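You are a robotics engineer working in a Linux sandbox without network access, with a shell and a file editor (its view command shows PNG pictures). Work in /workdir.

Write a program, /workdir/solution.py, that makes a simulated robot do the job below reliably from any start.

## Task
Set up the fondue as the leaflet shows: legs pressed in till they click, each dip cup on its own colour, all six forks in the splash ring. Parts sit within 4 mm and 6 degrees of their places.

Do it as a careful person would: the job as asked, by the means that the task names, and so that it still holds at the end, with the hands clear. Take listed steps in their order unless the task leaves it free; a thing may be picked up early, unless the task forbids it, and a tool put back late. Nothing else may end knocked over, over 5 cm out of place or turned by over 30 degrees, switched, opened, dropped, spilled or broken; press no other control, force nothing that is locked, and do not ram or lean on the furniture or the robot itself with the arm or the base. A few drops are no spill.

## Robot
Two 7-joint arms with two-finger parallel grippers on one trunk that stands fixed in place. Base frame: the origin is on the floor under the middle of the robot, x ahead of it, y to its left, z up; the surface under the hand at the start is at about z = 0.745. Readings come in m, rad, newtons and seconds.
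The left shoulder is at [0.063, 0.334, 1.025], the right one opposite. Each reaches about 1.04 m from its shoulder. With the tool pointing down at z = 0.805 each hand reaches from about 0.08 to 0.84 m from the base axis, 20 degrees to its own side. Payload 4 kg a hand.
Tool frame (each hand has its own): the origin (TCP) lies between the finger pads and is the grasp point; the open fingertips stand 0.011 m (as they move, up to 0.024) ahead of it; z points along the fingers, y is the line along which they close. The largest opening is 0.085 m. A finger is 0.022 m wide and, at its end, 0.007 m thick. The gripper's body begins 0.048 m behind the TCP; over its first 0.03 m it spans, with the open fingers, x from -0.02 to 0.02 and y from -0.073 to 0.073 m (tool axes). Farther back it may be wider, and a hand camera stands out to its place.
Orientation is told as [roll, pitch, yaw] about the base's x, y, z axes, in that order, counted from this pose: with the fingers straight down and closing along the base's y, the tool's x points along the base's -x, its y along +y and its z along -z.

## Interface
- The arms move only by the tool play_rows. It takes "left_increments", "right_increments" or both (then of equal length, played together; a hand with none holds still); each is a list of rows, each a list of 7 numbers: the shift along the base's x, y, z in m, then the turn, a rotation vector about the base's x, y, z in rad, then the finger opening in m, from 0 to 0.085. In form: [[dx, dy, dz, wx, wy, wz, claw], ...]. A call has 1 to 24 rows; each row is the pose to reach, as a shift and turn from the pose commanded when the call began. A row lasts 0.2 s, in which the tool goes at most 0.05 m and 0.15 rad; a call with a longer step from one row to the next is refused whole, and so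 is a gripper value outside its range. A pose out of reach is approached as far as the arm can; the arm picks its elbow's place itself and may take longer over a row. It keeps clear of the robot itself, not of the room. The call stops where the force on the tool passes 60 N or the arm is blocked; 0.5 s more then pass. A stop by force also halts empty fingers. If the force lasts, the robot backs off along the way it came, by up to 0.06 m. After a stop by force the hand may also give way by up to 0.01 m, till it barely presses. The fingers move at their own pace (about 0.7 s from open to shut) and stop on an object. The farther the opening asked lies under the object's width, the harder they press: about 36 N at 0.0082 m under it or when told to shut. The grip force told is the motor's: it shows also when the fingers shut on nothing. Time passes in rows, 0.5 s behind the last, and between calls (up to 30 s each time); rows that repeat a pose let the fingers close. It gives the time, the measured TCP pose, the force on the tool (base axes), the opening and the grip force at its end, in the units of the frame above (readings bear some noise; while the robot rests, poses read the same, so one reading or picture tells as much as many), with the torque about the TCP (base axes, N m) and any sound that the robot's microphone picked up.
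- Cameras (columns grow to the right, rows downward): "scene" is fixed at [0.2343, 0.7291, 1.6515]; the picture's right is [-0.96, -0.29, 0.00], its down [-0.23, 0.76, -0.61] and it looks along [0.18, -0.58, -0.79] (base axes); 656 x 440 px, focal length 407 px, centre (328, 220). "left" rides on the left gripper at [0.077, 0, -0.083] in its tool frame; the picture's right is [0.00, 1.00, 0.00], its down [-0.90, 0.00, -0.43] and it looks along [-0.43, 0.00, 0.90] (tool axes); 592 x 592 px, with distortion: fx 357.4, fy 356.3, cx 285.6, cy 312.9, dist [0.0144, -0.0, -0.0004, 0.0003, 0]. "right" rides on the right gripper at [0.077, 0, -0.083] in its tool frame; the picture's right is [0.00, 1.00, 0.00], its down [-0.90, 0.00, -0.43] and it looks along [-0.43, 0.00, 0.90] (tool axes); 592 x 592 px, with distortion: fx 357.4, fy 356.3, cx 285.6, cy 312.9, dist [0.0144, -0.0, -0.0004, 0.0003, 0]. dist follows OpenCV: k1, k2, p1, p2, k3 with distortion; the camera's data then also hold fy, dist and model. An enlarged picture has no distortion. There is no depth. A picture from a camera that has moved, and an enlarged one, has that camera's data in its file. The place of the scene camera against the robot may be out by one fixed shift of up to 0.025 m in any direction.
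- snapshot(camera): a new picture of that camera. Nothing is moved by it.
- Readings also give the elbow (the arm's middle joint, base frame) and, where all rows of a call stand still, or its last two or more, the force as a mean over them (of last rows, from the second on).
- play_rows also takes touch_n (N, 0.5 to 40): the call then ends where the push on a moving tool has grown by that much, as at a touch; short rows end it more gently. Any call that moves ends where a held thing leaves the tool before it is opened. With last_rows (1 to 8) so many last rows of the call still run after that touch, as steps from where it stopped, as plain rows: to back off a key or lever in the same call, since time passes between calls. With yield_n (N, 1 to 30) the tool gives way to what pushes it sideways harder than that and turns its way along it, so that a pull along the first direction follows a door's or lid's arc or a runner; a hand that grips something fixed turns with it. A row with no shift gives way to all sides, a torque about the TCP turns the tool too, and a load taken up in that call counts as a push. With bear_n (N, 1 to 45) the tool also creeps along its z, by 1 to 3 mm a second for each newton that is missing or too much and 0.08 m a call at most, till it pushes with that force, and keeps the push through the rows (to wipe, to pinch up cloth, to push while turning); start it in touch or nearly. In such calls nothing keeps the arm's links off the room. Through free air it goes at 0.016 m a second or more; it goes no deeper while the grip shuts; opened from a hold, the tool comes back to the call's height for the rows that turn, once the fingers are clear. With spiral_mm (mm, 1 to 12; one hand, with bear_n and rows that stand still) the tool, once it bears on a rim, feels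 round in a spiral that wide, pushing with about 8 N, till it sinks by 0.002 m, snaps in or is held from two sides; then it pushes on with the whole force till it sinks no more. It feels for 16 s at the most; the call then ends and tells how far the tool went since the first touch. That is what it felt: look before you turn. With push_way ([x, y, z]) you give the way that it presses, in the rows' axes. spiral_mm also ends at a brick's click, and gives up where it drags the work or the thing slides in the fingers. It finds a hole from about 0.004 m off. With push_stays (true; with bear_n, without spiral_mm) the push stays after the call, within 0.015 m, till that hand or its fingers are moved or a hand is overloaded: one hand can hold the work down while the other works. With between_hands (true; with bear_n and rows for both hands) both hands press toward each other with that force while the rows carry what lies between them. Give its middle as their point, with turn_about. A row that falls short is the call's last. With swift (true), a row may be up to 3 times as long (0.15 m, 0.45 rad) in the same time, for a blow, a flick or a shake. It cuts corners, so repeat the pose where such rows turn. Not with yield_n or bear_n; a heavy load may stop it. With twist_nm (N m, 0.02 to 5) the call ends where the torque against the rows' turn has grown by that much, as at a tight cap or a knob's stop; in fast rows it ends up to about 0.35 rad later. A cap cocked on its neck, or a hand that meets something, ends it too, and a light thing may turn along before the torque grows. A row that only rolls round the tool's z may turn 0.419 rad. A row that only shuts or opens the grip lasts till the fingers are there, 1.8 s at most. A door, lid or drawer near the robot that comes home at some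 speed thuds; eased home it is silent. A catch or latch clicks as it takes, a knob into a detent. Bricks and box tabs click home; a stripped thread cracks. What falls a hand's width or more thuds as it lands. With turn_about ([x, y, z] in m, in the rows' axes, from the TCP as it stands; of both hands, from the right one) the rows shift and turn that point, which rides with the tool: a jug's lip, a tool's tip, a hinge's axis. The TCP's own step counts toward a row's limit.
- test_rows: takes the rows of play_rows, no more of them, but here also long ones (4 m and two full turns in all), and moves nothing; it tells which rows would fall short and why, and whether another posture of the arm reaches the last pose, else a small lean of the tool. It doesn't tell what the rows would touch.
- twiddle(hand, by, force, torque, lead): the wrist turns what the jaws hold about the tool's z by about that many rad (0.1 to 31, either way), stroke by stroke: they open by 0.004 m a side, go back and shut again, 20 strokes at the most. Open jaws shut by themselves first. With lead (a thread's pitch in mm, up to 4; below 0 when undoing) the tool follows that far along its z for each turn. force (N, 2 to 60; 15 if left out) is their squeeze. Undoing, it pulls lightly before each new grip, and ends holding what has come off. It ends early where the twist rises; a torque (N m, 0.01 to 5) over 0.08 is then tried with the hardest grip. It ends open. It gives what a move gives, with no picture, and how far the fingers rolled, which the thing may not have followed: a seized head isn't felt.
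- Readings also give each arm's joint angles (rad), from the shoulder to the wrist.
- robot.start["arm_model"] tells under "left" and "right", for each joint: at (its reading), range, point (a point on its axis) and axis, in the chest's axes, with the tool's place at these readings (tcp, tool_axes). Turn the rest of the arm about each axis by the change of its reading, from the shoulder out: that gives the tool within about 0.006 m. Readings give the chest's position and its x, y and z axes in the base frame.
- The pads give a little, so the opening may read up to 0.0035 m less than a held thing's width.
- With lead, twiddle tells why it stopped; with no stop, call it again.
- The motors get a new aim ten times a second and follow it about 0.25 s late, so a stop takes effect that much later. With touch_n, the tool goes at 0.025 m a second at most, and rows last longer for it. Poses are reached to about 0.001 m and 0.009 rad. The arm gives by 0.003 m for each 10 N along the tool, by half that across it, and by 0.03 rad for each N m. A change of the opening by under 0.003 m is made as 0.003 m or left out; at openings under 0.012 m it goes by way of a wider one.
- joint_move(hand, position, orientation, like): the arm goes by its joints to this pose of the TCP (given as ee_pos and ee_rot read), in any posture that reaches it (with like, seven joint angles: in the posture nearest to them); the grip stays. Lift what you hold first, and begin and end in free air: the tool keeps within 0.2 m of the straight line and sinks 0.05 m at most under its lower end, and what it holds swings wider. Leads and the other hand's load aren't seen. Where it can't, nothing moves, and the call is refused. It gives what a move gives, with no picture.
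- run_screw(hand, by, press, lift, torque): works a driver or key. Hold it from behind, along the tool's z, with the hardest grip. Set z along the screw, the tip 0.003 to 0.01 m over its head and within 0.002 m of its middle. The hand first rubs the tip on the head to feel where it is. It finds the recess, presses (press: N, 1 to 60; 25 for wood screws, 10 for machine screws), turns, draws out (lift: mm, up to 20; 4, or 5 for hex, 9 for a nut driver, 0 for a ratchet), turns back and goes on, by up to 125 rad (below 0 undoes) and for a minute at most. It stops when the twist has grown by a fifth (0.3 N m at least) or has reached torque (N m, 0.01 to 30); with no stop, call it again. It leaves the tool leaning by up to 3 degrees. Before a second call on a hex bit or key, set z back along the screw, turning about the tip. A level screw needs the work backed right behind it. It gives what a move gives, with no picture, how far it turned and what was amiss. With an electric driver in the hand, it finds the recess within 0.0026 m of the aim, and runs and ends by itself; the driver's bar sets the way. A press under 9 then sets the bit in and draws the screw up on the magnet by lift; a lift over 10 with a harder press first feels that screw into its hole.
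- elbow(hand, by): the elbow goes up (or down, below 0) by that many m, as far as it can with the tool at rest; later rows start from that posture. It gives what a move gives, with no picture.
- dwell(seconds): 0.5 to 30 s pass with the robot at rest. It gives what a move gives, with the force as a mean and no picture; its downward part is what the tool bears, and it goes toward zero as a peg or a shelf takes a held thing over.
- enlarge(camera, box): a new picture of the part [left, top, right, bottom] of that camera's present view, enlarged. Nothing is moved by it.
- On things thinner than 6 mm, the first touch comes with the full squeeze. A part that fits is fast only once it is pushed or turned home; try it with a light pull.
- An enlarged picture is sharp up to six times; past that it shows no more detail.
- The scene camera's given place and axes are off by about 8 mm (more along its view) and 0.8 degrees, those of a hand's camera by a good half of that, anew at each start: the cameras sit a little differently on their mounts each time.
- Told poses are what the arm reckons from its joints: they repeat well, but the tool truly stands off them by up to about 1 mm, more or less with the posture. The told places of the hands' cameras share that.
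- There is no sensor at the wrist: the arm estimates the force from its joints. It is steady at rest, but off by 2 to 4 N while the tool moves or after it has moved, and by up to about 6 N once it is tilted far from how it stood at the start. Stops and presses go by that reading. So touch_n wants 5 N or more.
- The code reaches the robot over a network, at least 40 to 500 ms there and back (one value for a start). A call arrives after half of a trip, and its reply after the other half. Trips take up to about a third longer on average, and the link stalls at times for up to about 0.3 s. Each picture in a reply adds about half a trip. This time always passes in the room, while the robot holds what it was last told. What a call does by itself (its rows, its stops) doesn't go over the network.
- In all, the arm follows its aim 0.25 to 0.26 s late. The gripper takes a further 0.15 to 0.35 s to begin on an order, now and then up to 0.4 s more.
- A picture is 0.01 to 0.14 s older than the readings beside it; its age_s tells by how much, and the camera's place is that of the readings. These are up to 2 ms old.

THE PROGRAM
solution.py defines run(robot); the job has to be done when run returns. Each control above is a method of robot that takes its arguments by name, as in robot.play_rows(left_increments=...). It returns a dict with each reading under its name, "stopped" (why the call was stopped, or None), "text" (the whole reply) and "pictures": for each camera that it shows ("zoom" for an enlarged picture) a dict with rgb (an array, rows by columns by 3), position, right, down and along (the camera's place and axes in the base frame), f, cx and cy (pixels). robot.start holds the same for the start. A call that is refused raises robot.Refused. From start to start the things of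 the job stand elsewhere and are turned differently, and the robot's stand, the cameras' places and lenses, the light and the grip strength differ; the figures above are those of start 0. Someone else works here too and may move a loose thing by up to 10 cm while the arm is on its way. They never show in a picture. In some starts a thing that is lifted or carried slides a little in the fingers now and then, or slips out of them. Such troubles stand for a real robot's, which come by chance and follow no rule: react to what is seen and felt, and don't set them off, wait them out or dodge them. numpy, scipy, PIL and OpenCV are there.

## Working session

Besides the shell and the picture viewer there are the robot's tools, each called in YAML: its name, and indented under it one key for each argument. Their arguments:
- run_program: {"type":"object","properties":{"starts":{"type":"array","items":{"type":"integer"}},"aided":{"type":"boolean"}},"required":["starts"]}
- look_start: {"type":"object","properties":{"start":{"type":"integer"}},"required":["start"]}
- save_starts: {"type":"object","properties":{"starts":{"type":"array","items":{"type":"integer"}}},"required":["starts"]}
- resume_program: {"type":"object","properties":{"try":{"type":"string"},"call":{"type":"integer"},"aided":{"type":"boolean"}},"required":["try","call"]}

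Start 0 reads:
time: 0.0
left_ee_pos: [0.3634, 0.099, 1.1411]
left_ee_rot: [0.0, 0.0, 0.002]
left_contact_force: [0.0, 0.0, 0.0]
left_ft_torque: [0.0, 0.0, 0.0]
left_gripper_width: 0.0851
left_finger_force: 0.1
left_joint angles: [0.653, 0.161, 0.005, 1.377, -0.002, 1.604, 2.494]
left_elbow: [0.1171, 0.2938, 1.4399]
right_ee_pos: [0.4717, -0.2704, 1.0592]
right_ee_rot: [0.002, -0.003, 0.0]
right_contact_force: [0.0, 0.0, 0.0]
right_ft_torque: [0.0, 0.0, 0.0]
right_gripper_width: 0.0851
right_finger_force: 0.1
right_joint angles: [-0.59, 0.466, -1.131, 1.491, 0.422, 1.449, 2.59]
right_elbow: [0.2079, -0.44, 1.4029]
chest position: [0.0002, -0.0001, 1.0247]
chest axes: [[1.0, 0.0004, 0.0], [-0.0004, 1.0, 0.0], [0.0, 0.0, 1.0]]
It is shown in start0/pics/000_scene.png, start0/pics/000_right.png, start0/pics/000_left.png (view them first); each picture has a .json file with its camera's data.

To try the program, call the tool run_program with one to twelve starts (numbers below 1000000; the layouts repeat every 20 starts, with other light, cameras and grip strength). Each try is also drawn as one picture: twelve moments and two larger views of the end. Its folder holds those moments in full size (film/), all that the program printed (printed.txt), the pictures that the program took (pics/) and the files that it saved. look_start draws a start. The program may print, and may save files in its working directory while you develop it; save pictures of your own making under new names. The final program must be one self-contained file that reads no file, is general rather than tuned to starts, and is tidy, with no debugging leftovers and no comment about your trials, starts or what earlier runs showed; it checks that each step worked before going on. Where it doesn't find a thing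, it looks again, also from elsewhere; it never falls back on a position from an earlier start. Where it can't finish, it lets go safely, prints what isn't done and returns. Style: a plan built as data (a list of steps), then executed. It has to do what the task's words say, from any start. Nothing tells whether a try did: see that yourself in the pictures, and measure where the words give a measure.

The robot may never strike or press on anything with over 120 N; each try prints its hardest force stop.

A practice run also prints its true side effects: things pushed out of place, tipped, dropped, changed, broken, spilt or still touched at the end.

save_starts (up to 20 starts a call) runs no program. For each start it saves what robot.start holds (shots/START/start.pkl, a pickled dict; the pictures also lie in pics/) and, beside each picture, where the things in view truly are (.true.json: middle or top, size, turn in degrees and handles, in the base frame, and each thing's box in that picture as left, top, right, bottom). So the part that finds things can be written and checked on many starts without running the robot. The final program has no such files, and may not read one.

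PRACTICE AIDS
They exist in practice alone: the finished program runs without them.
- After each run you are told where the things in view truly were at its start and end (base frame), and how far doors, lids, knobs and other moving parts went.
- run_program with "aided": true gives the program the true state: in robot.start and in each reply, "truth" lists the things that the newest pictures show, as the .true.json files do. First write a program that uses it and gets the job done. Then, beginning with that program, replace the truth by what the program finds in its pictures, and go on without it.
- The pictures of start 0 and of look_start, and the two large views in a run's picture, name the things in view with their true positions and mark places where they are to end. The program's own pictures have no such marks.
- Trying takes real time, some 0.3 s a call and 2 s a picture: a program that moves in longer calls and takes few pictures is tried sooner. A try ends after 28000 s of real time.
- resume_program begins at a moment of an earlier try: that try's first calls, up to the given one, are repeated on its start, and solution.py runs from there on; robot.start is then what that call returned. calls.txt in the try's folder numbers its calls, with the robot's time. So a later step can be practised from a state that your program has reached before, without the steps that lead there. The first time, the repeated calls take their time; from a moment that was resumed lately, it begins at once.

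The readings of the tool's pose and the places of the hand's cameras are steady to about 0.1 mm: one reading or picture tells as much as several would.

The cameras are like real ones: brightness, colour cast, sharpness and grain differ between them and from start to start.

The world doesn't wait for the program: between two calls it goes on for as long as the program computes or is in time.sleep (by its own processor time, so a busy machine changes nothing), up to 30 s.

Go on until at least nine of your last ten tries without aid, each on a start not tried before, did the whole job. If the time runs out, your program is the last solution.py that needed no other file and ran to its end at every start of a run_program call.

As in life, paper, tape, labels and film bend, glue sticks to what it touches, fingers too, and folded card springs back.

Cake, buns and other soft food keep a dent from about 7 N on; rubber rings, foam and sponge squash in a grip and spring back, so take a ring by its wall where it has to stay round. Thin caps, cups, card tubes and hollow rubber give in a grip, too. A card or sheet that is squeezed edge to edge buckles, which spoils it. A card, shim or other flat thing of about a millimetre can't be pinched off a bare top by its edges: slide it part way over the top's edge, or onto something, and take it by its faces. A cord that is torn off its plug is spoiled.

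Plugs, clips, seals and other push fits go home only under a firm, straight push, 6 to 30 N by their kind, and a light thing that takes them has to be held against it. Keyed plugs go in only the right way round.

```bash
cd /workdir; ls -laR . | head -50; for f in start0/pics/*.json; do echo $f; cat $f; echo; done; nproc; free -g
```

```text
.:
total 16
drwxr-xr-x  4 agent agent 4096 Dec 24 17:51 .
drwxr-xr-x 22 root  root  4096 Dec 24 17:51 ..
drwxr-xr-x  2 agent agent 4096 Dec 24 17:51 pics
drwxr-xr-x  3 agent agent 4096 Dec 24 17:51 start0

./pics:
total 8
drwxr-xr-x 2 agent agent 4096 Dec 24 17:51 .
drwxr-xr-x 4 agent agent 4096 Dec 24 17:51 ..

./start0:
total 12
drwxr-xr-x 3 agent agent 4096 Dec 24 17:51 .
drwxr-xr-x 4 agent agent 4096 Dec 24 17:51 ..
drwxr-xr-x 2 agent agent 4096 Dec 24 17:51 pics

./start0/pics:
total 1292
drwxr-xr-x 2 agent agent   4096 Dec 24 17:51 .
drwxr-xr-x 3 agent agent   4096 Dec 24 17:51 ..
-rw-r--r-- 1 agent agent    263 Jan  1  1970 000_left.json
-rw-r--r-- 1 agent agent 427555 Jan  1  1970 000_left.png
-rw-r--r-- 1 agent agent    272 Jan  1  1970 000_right.json
-rw-r--r-- 1 agent agent 454876 Jan  1  1970 000_right.png
-rw-r--r-- 1 agent agent    195 Jan  1  1970 000_scene.json
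-rw-r--r-- 1 agent agent 410292 Jan  1  1970 000_scene.png
start0/pics/000_left.json
{"position": [0.2872, 0.0971, 1.2227], "right": [-0.002, 1.0, -0.0], "down": [0.9028, 0.0018, 0.43], "along": [0.43, 0.0009, -0.9028], "f": 357.4, "cx": 285.6, "cy": 312.9, "fy": 356.3, "dist": [0.0144, -0.0, -0.0004, 0.0003, 0], "model": "radial", "age_s": 0.04}
start0/pics/000_right.json
{"position": [0.3955, -0.2708, 1.1411], "right": [0.0008, 1.0, 0.0011], "down": [0.9017, -0.0012, 0.4324], "along": [0.4324, 0.0008, -0.9017], "f": 357.4, "cx": 285.6, "cy": 312.9, "fy": 356.3, "dist": [0.0144, -0.0, -0.0004, 0.0003, 0], "model": "radial", "age_s": 0.045}
start0/pics/000_scene.json
{"position": [0.2343, 0.7291, 1.6515], "right": [-0.9561, -0.293, 0.0], "down": [-0.232, 0.7569, -0.611], "along": [0.179, -0.5842, -0.7917], "f": 406.8, "cx": 328.0, "cy": 220.0, "age_s": 0.071}
2
               total        used        free      shared  buff/cache   available
Mem:               3           0           3           0           0           3
Swap:              0           0           0
```

View /workdir/start0/pics/000_scene.png

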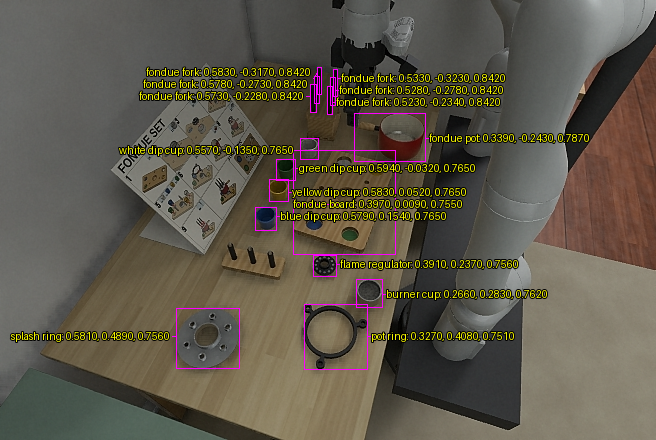

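View /workdir/start0/pics/000_right.png

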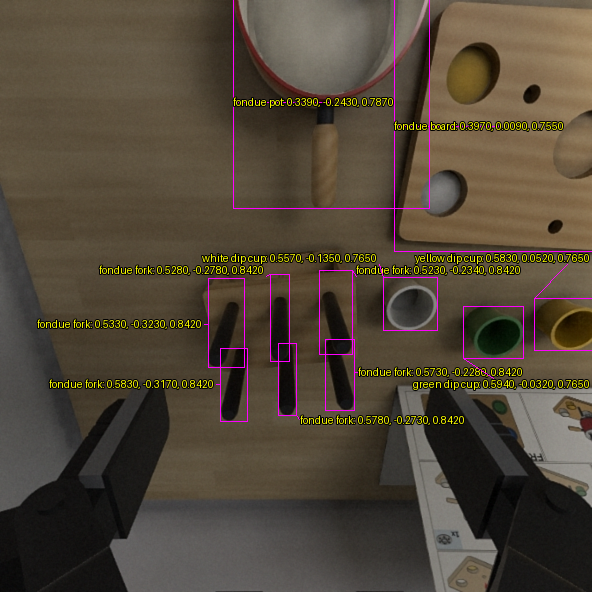

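View /workdir/start0/pics/000_left.png

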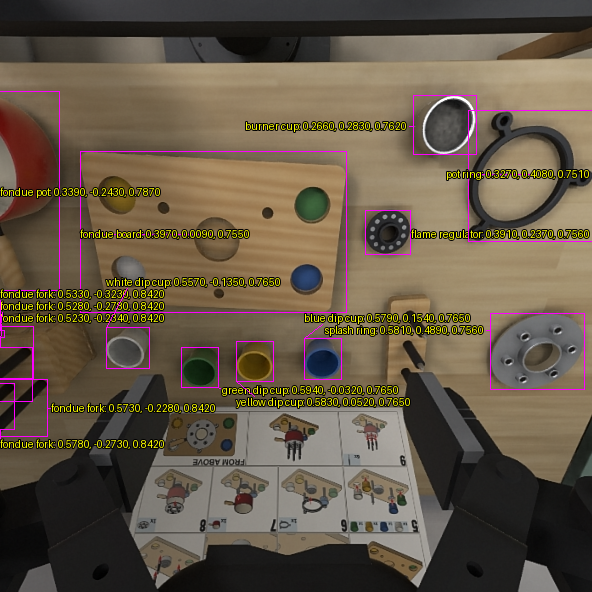

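save_starts:
  starts: [0,1,2,3,4,5,6,7,8,9,10,11,12,13,14,15,16,17,18,19]

```text
shots/0: start.pkl, pics/000_scene.true.json, pics/000_right.true.json, pics/000_left.true.json
shots/1: start.pkl, pics/000_scene.true.json, pics/000_right.true.json, pics/000_left.true.json
shots/2: start.pkl, pics/000_scene.true.json, pics/000_right.true.json, pics/000_left.true.json
shots/3: start.pkl, pics/000_scene.true.json, pics/000_right.true.json, pics/000_left.true.json
shots/4: start.pkl, pics/000_scene.true.json, pics/000_right.true.json, pics/000_left.true.json
shots/5: start.pkl, pics/000_scene.true.json, pics/000_right.true.json, pics/000_left.true.json
shots/6: start.pkl, pics/000_scene.true.json, pics/000_right.true.json, pics/000_left.true.json
shots/7: start.pkl, pics/000_scene.true.json, pics/000_right.true.json, pics/000_left.true.json
shots/8: start.pkl, pics/000_scene.true.json, pics/000_right.true.json, pics/000_left.true.json
shots/9: start.pkl, pics/000_scene.true.json, pics/000_right.true.json, pics/000_left.true.json
shots/10: start.pkl, pics/000_scene.true.json, pics/000_right.true.json, pics/000_left.true.json
shots/11: start.pkl, pics/000_scene.true.json, pics/000_right.true.json, pics/000_left.true.json
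shots/12: start.pkl, pics/000_scene.true.json, pics/000_right.true.json, pics/000_left.true.json
shots/13: start.pkl, pics/000_scene.true.json, pics/000_right.true.json, pics/000_left.true.json
shots/14: start.pkl, pics/000_scene.true.json, pics/000_right.true.json, pics/000_left.true.json
shots/15: start.pkl, pics/000_scene.true.json, pics/000_right.true.json, pics/000_left.true.json
shots/16: start.pkl, pics/000_scene.true.json, pics/000_right.true.json, pics/000_left.true.json
shots/17: start.pkl, pics/000_scene.true.json, pics/000_right.true.json, pics/000_left.true.json
shots/18: start.pkl, pics/000_scene.true.json, pics/000_right.true.json, pics/000_left.true.json
shots/19: start.pkl, pics/000_scene.true.json, pics/000_right.true.json, pics/000_left.true.json
```

```bash
cd /workdir; ls shots shots/0 shots/0/pics; cat shots/0/pics/000_scene.true.json; python3 -c "
import pickle
d=pickle.load(open('shots/0/start.pkl','rb'))
for k,v in d.items():
    if k=='pictures':
        for c,p in v.items(): print(c,{a:(b if a!='rgb' else b.shape) for a,b in p.items()})
    else: print(k,v)
"; python3 -c "import cv2,scipy,numpy,sys;print(cv2.__version__,scipy.__version__,numpy.__version__,sys.version)"; pip list 2>/dev/null
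```

```text
shots:
0
1
10
11
12
13
14
15
16
17
18
19
2
3
4
5
6
7
8
9

shots/0:
pics
start.pkl

shots/0/pics:
000_left.json
000_left.png
000_left.true.json
000_right.json
000_right.png
000_right.true.json
000_scene.json
000_scene.png
000_scene.true.json
{"time_s": 0.0, "things": [{"name": "fondue board", "centre": [0.397, 0.009, 0.755], "size": [0.32, 0.196, 0.021], "yaw": -93.0, "tilt": 0, "foot_top_z": [0.745, 0.766], "box": [293, 150, 395, 254]}, {"name": "burner cup", "centre": [0.266, 0.283, 0.762], "size": [0.058, 0.058, 0.034], "yaw": -99.0, "tilt": 0, "foot_top_z": [0.745, 0.779], "box": [356, 279, 382, 307]}, {"name": "flame regulator", "centre": [0.391, 0.237, 0.756], "size": [0.058, 0.057, 0.021], "yaw": 18.0, "tilt": 0, "foot_top_z": [0.745, 0.766], "box": [313, 255, 336, 276]}, {"name": "pot ring", "centre": [0.327, 0.408, 0.751], "size": [0.15, 0.146, 0.012], "yaw": 1.0, "tilt": 0, "foot_top_z": [0.745, 0.757], "box": [304, 304, 367, 369]}, {"name": "fondue pot", "centre": [0.339, -0.243, 0.787], "size": [0.214, 0.134, 0.085], "yaw": 1.0, "tilt": 0, "foot_top_z": [0.745, 0.83], "box": [354, 113, 425, 161]}, {"name": "splash ring", "centre": [0.581, 0.489, 0.756], "size": [0.136, 0.134, 0.023], "yaw": 43.0, "tilt": 0, "foot_top_z": [0.745, 0.768], "box": [176, 308, 239, 368]}, {"name": "fondue fork", "centre": [0.523, -0.234, 0.842], "size": [0.014, 0.014, 0.17], "yaw": -83.0, "tilt": 0, "foot_top_z": [0.757, 0.927], "box": [327, 86, 332, 114]}, {"name": "fondue fork", "centre": [0.528, -0.278, 0.842], "size": [0.014, 0.014, 0.17], "yaw": -83.0, "tilt": 0, "foot_top_z": [0.757, 0.927], "box": [330, 77, 335, 105]}, {"name": "fondue fork", "centre": [0.533, -0.323, 0.842], "size": [0.014, 0.014, 0.17], "yaw": -83.0, "tilt": 0, "foot_top_z": [0.757, 0.927], "box":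 [333, 69, 337, 96]}, {"name": "fondue fork", "centre": [0.573, -0.228, 0.842], "size": [0.014, 0.014, 0.17], "yaw": -83.0, "tilt": 0, "foot_top_z": [0.757, 0.927], "box": [310, 84, 316, 112]}, {"name": "fondue fork", "centre": [0.578, -0.273, 0.842], "size": [0.014, 0.014, 0.17], "yaw": -83.0, "tilt": 0, "foot_top_z": [0.757, 0.927], "box": [314, 76, 319, 103]}, {"name": "fondue fork", "centre": [0.583, -0.317, 0.842], "size": [0.014, 0.014, 0.17], "yaw": -83.0, "tilt": 0, "foot_top_z": [0.757, 0.927], "box": [317, 67, 321, 94]}, {"name": "green dip cup", "centre": [0.594, -0.032, 0.765], "size": [0.054, 0.054, 0.04], "yaw": -90.0, "tilt": 0, "foot_top_z": [0.745, 0.785], "box": [276, 159, 295, 180]}, {"name": "yellow dip cup", "centre": [0.583, 0.052, 0.765], "size": [0.054, 0.054, 0.04], "yaw": -106.0, "tilt": 0, "foot_top_z": [0.745, 0.785], "box": [269, 179, 288, 201]}, {"name": "blue dip cup", "centre": [0.579, 0.154, 0.765], "size": [0.054, 0.054, 0.04], "yaw": -67.0, "tilt": 0, "foot_top_z": [0.745, 0.785], "box": [255, 207, 276, 230]}, {"name": "white dip cup", "centre": [0.557, -0.135, 0.765], "size": [0.054, 0.054, 0.04], "yaw": 106.0, "tilt": 0, "foot_top_z": [0.745, 0.785], "box": [300, 138, 318, 159]}]}stopped None
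text time: 0.0
left_ee_pos: [0.3634, 0.099, 1.1411]
left_ee_rot: [0.0, 0.0, 0.002]
left_contact_force: [0.0, 0.0, 0.0]
left_ft_torque: [0.0, 0.0, 0.0]
left_gripper_width: 0.0851
left_finger_force: 0.1
left_joint angles: [0.653, 0.161, 0.005, 1.377, -0.002, 1.604, 2.494]
left_elbow: [0.1171, 0.2938, 1.4399]
right_ee_pos: [0.4717, -0.2704, 1.0592]
right_ee_rot: [0.002, -0.003, 0.0]
right_contact_force: [0.0, 0.0, 0.0]
right_ft_torque: [0.0, 0.0, 0.0]
right_gripper_width: 0.0851
right_finger_force: 0.1
right_joint angles: [-0.59, 0.466, -1.131, 1.491, 0.422, 1.449, 2.59]
right_elbow: [0.2079, -0.44, 1.4029]
chest position: [0.0002, -0.0001, 1.0247]
chest axes: [[1.0, 0.0004, 0.0], [-0.0004, 1.0, 0.0], [0.0, 0.0, 1.0]]
time 0.0
left_ee_pos [0.3634, 0.099, 1.1411]
left_ee_rot [0.0, 0.0, 0.002]
left_contact_force [0.0, 0.0, 0.0]
left_ft_torque [0.0, 0.0, 0.0]
left_gripper_width 0.0851
left_finger_force 0.1
left_joint angles [0.653, 0.161, 0.005, 1.377, -0.002, 1.604, 2.494]
left_elbow [0.1171, 0.2938, 1.4399]
right_ee_pos [0.4717, -0.2704, 1.0592]
right_ee_rot [0.002, -0.003, 0.0]
right_contact_force [0.0, 0.0, 0.0]
right_ft_torque [0.0, 0.0, 0.0]
right_gripper_width 0.0851
right_finger_force 0.1
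right_joint angles [-0.59, 0.466, -1.131, 1.491, 0.422, 1.449, 2.59]
right_elbow [0.2079, -0.44, 1.4029]
chest position [0.0002, -0.0001, 1.0247]
chest axes [[1.0, 0.0004, 0.0], [-0.0004, 1.0, 0.0], [0.0, 0.0, 1.0]]
scene {'position': array([0.2343, 0.7291, 1.6515]), 'right': array([-0.9561, -0.293 ,  0.    ]), 'down': array([-0.232 ,  0.7569, -0.611 ]), 'along': array([ 0.179 , -0.5842, -0.7917]), 'f': 406.8, 'cx': 328.0, 'cy': 220.0, 'age_s': 0.071, 'rgb': (440, 656, 3)}
right {'position': array([ 0.3955, -0.2708,  1.1411]), 'right': array([8.0e-04, 1.0e+00, 1.1e-03]), 'down': array([ 0.9017, -0.0012,  0.4324]), 'along': array([ 4.324e-01,  8.000e-04, -9.017e-01]), 'f': 357.4, 'cx': 285.6, 'cy': 312.9, 'fy': 356.3, 'dist': array([ 0.0144, -0.    , -0.0004,  0.0003,  0.    ]), 'model': 'radial', 'age_s': 0.045, 'rgb': (592, 592, 3)}
left {'position': array([0.2872, 0.0971, 1.2227]), 'right': array([-0.002,  1.   , -0.   ]), 'down': array([0.9028, 0.0018, 0.43  ]), 'along': array([ 4.300e-01,  9.000e-04, -9.028e-01]), 'f': 357.4, 'cx': 285.6, 'cy': 312.9, 'fy': 356.3, 'dist': array([ 0.0144, -0.    , -0.0004,  0.0003,  0.    ]), 'model': 'radial', 'age_s': 0.04, 'rgb': (592, 592, 3)}
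arm_model {'left': {'at': [0.65188, 0.1604, 0.00541, 1.37741, -0.00122, 1.60326, 2.49338], 'range': [[-3.05433, 3.05433], [-2.19911, 2.19911], [-3.05433, 3.05433], [0.03491, 2.53073], [-3.05433, 3.05433], [-2.04204, 2.04204], [-3.05433, 3.05433]], 'point': [[0.06, 0.33, -0.1284], [0.0633, 0.3343, 0.0], [0.0938, 0.319, 0.2077], [0.1167, 0.2935, 0.4154], [0.2791, 0.1629, 0.4222], [0.3635, 0.099, 0.4257], [0.3635, 0.0987, 0.2583]], 'axis': [[0.0, 0.0, -1.0], [0.6067, 0.7949, 0.0], [0.127, -0.0969, 0.9872], [0.6024, 0.7982, 0.0009], [0.7977, -0.6021, 0.033], [0.6025, 0.7982, -0.0004], [0.0002, -0.0006, -1.0]], 'slides': [False, False, False, False, False, False, False], 'tcp': [0.3635, 0.0986, 0.1162], 'tool_axes': [[-1.0, -0.0017, -0.0002], [-0.0017, 1.0, -0.0006], [0.0002, -0.0006, -1.0]]}, 'right': {'at': [-0.58905, 0.46548, -1.13115, 1.49069, 0.42202, 1.44862, 2.59007], 'range': [[-3.05433, 3.05433], [-2.19911, 2.19911], [-3.05433, 3.05433], [0.03491, 2.53073], [-3.05433, 3.05433], [-2.04204, 2.04204], [-3.05433, 3.05433]], 'point': [[0.06, -0.33, -0.1284], [0.057, -0.3345, 0.0], [0.132, -0.3922, 0.188], [0.2077, -0.4396, 0.3786], [0.3813, -0.3262, 0.3564], [0.4709, -0.2711, 0.3438], [0.4713, -0.2707, 0.1763]], 'axis': [[0.0, 0.0, 1.0], [0.5556, 0.8315, 0.0], [-0.3732, 0.2494, -0.8936], [-0.4358, 0.8031, 0.4062], [-0.8463, -0.5194, 0.1189], [-0.5231, 0.8523, -0.0006], [-0.0028, -0.001, 1.0]], 'slides': [False, False, False, False, False, False, False], 'tcp': [0.4717, -0.2706, 0.0343], 'tool_axes': [[-1.0, 0.0011, -0.0028], [0.0011, 1.0, 0.0011], [0.0028, 0.001, -1.0]]}}
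4.12.0 1.16.1 2.3.5 3.13.15 (main, Aug  5 2026, 12:25:43) [GCC 15.3.0]
```

```bash
cd /workdir; pip list 2>/dev/null; python3 -c "
import matplotlib" ; which gcc; python3 -c "
from PIL import Image
import pickle
ims=[Image.fromarray(pickle.load(open(f'shots/{i}/start.pkl','rb'))['pictures']['scene']['rgb']) for i in range(20)]
print([im.size for im in ims])
for b in range(2):
  W=Image.new('RGB',(656*3,440*4))
  for k,im in enumerate(ims[b*10:b*10+10]):
    W.paste(im,((k%3)*656,(k//3)*440))
  W.save(f'/tmp/sc{b}.png')
"
```

```text
[(656, 440), (656, 440), (656, 440), (656, 440), (656, 440), (656, 440), (656, 440), (656, 440), (656, 440), (656, 440), (656, 440), (656, 440), (656, 440), (656, 440), (656, 440), (656, 440), (656, 440), (656, 440), (656, 440), (656, 440)]Traceback (most recent call last):
  File "<string>", line 2, in <module>
    import matplotlib
ModuleNotFoundError: No module named 'matplotlib'
which: no gcc in (/usr/local/sbin:/usr/local/bin:/usr/sbin:/usr/bin:/sbin:/bin)
```

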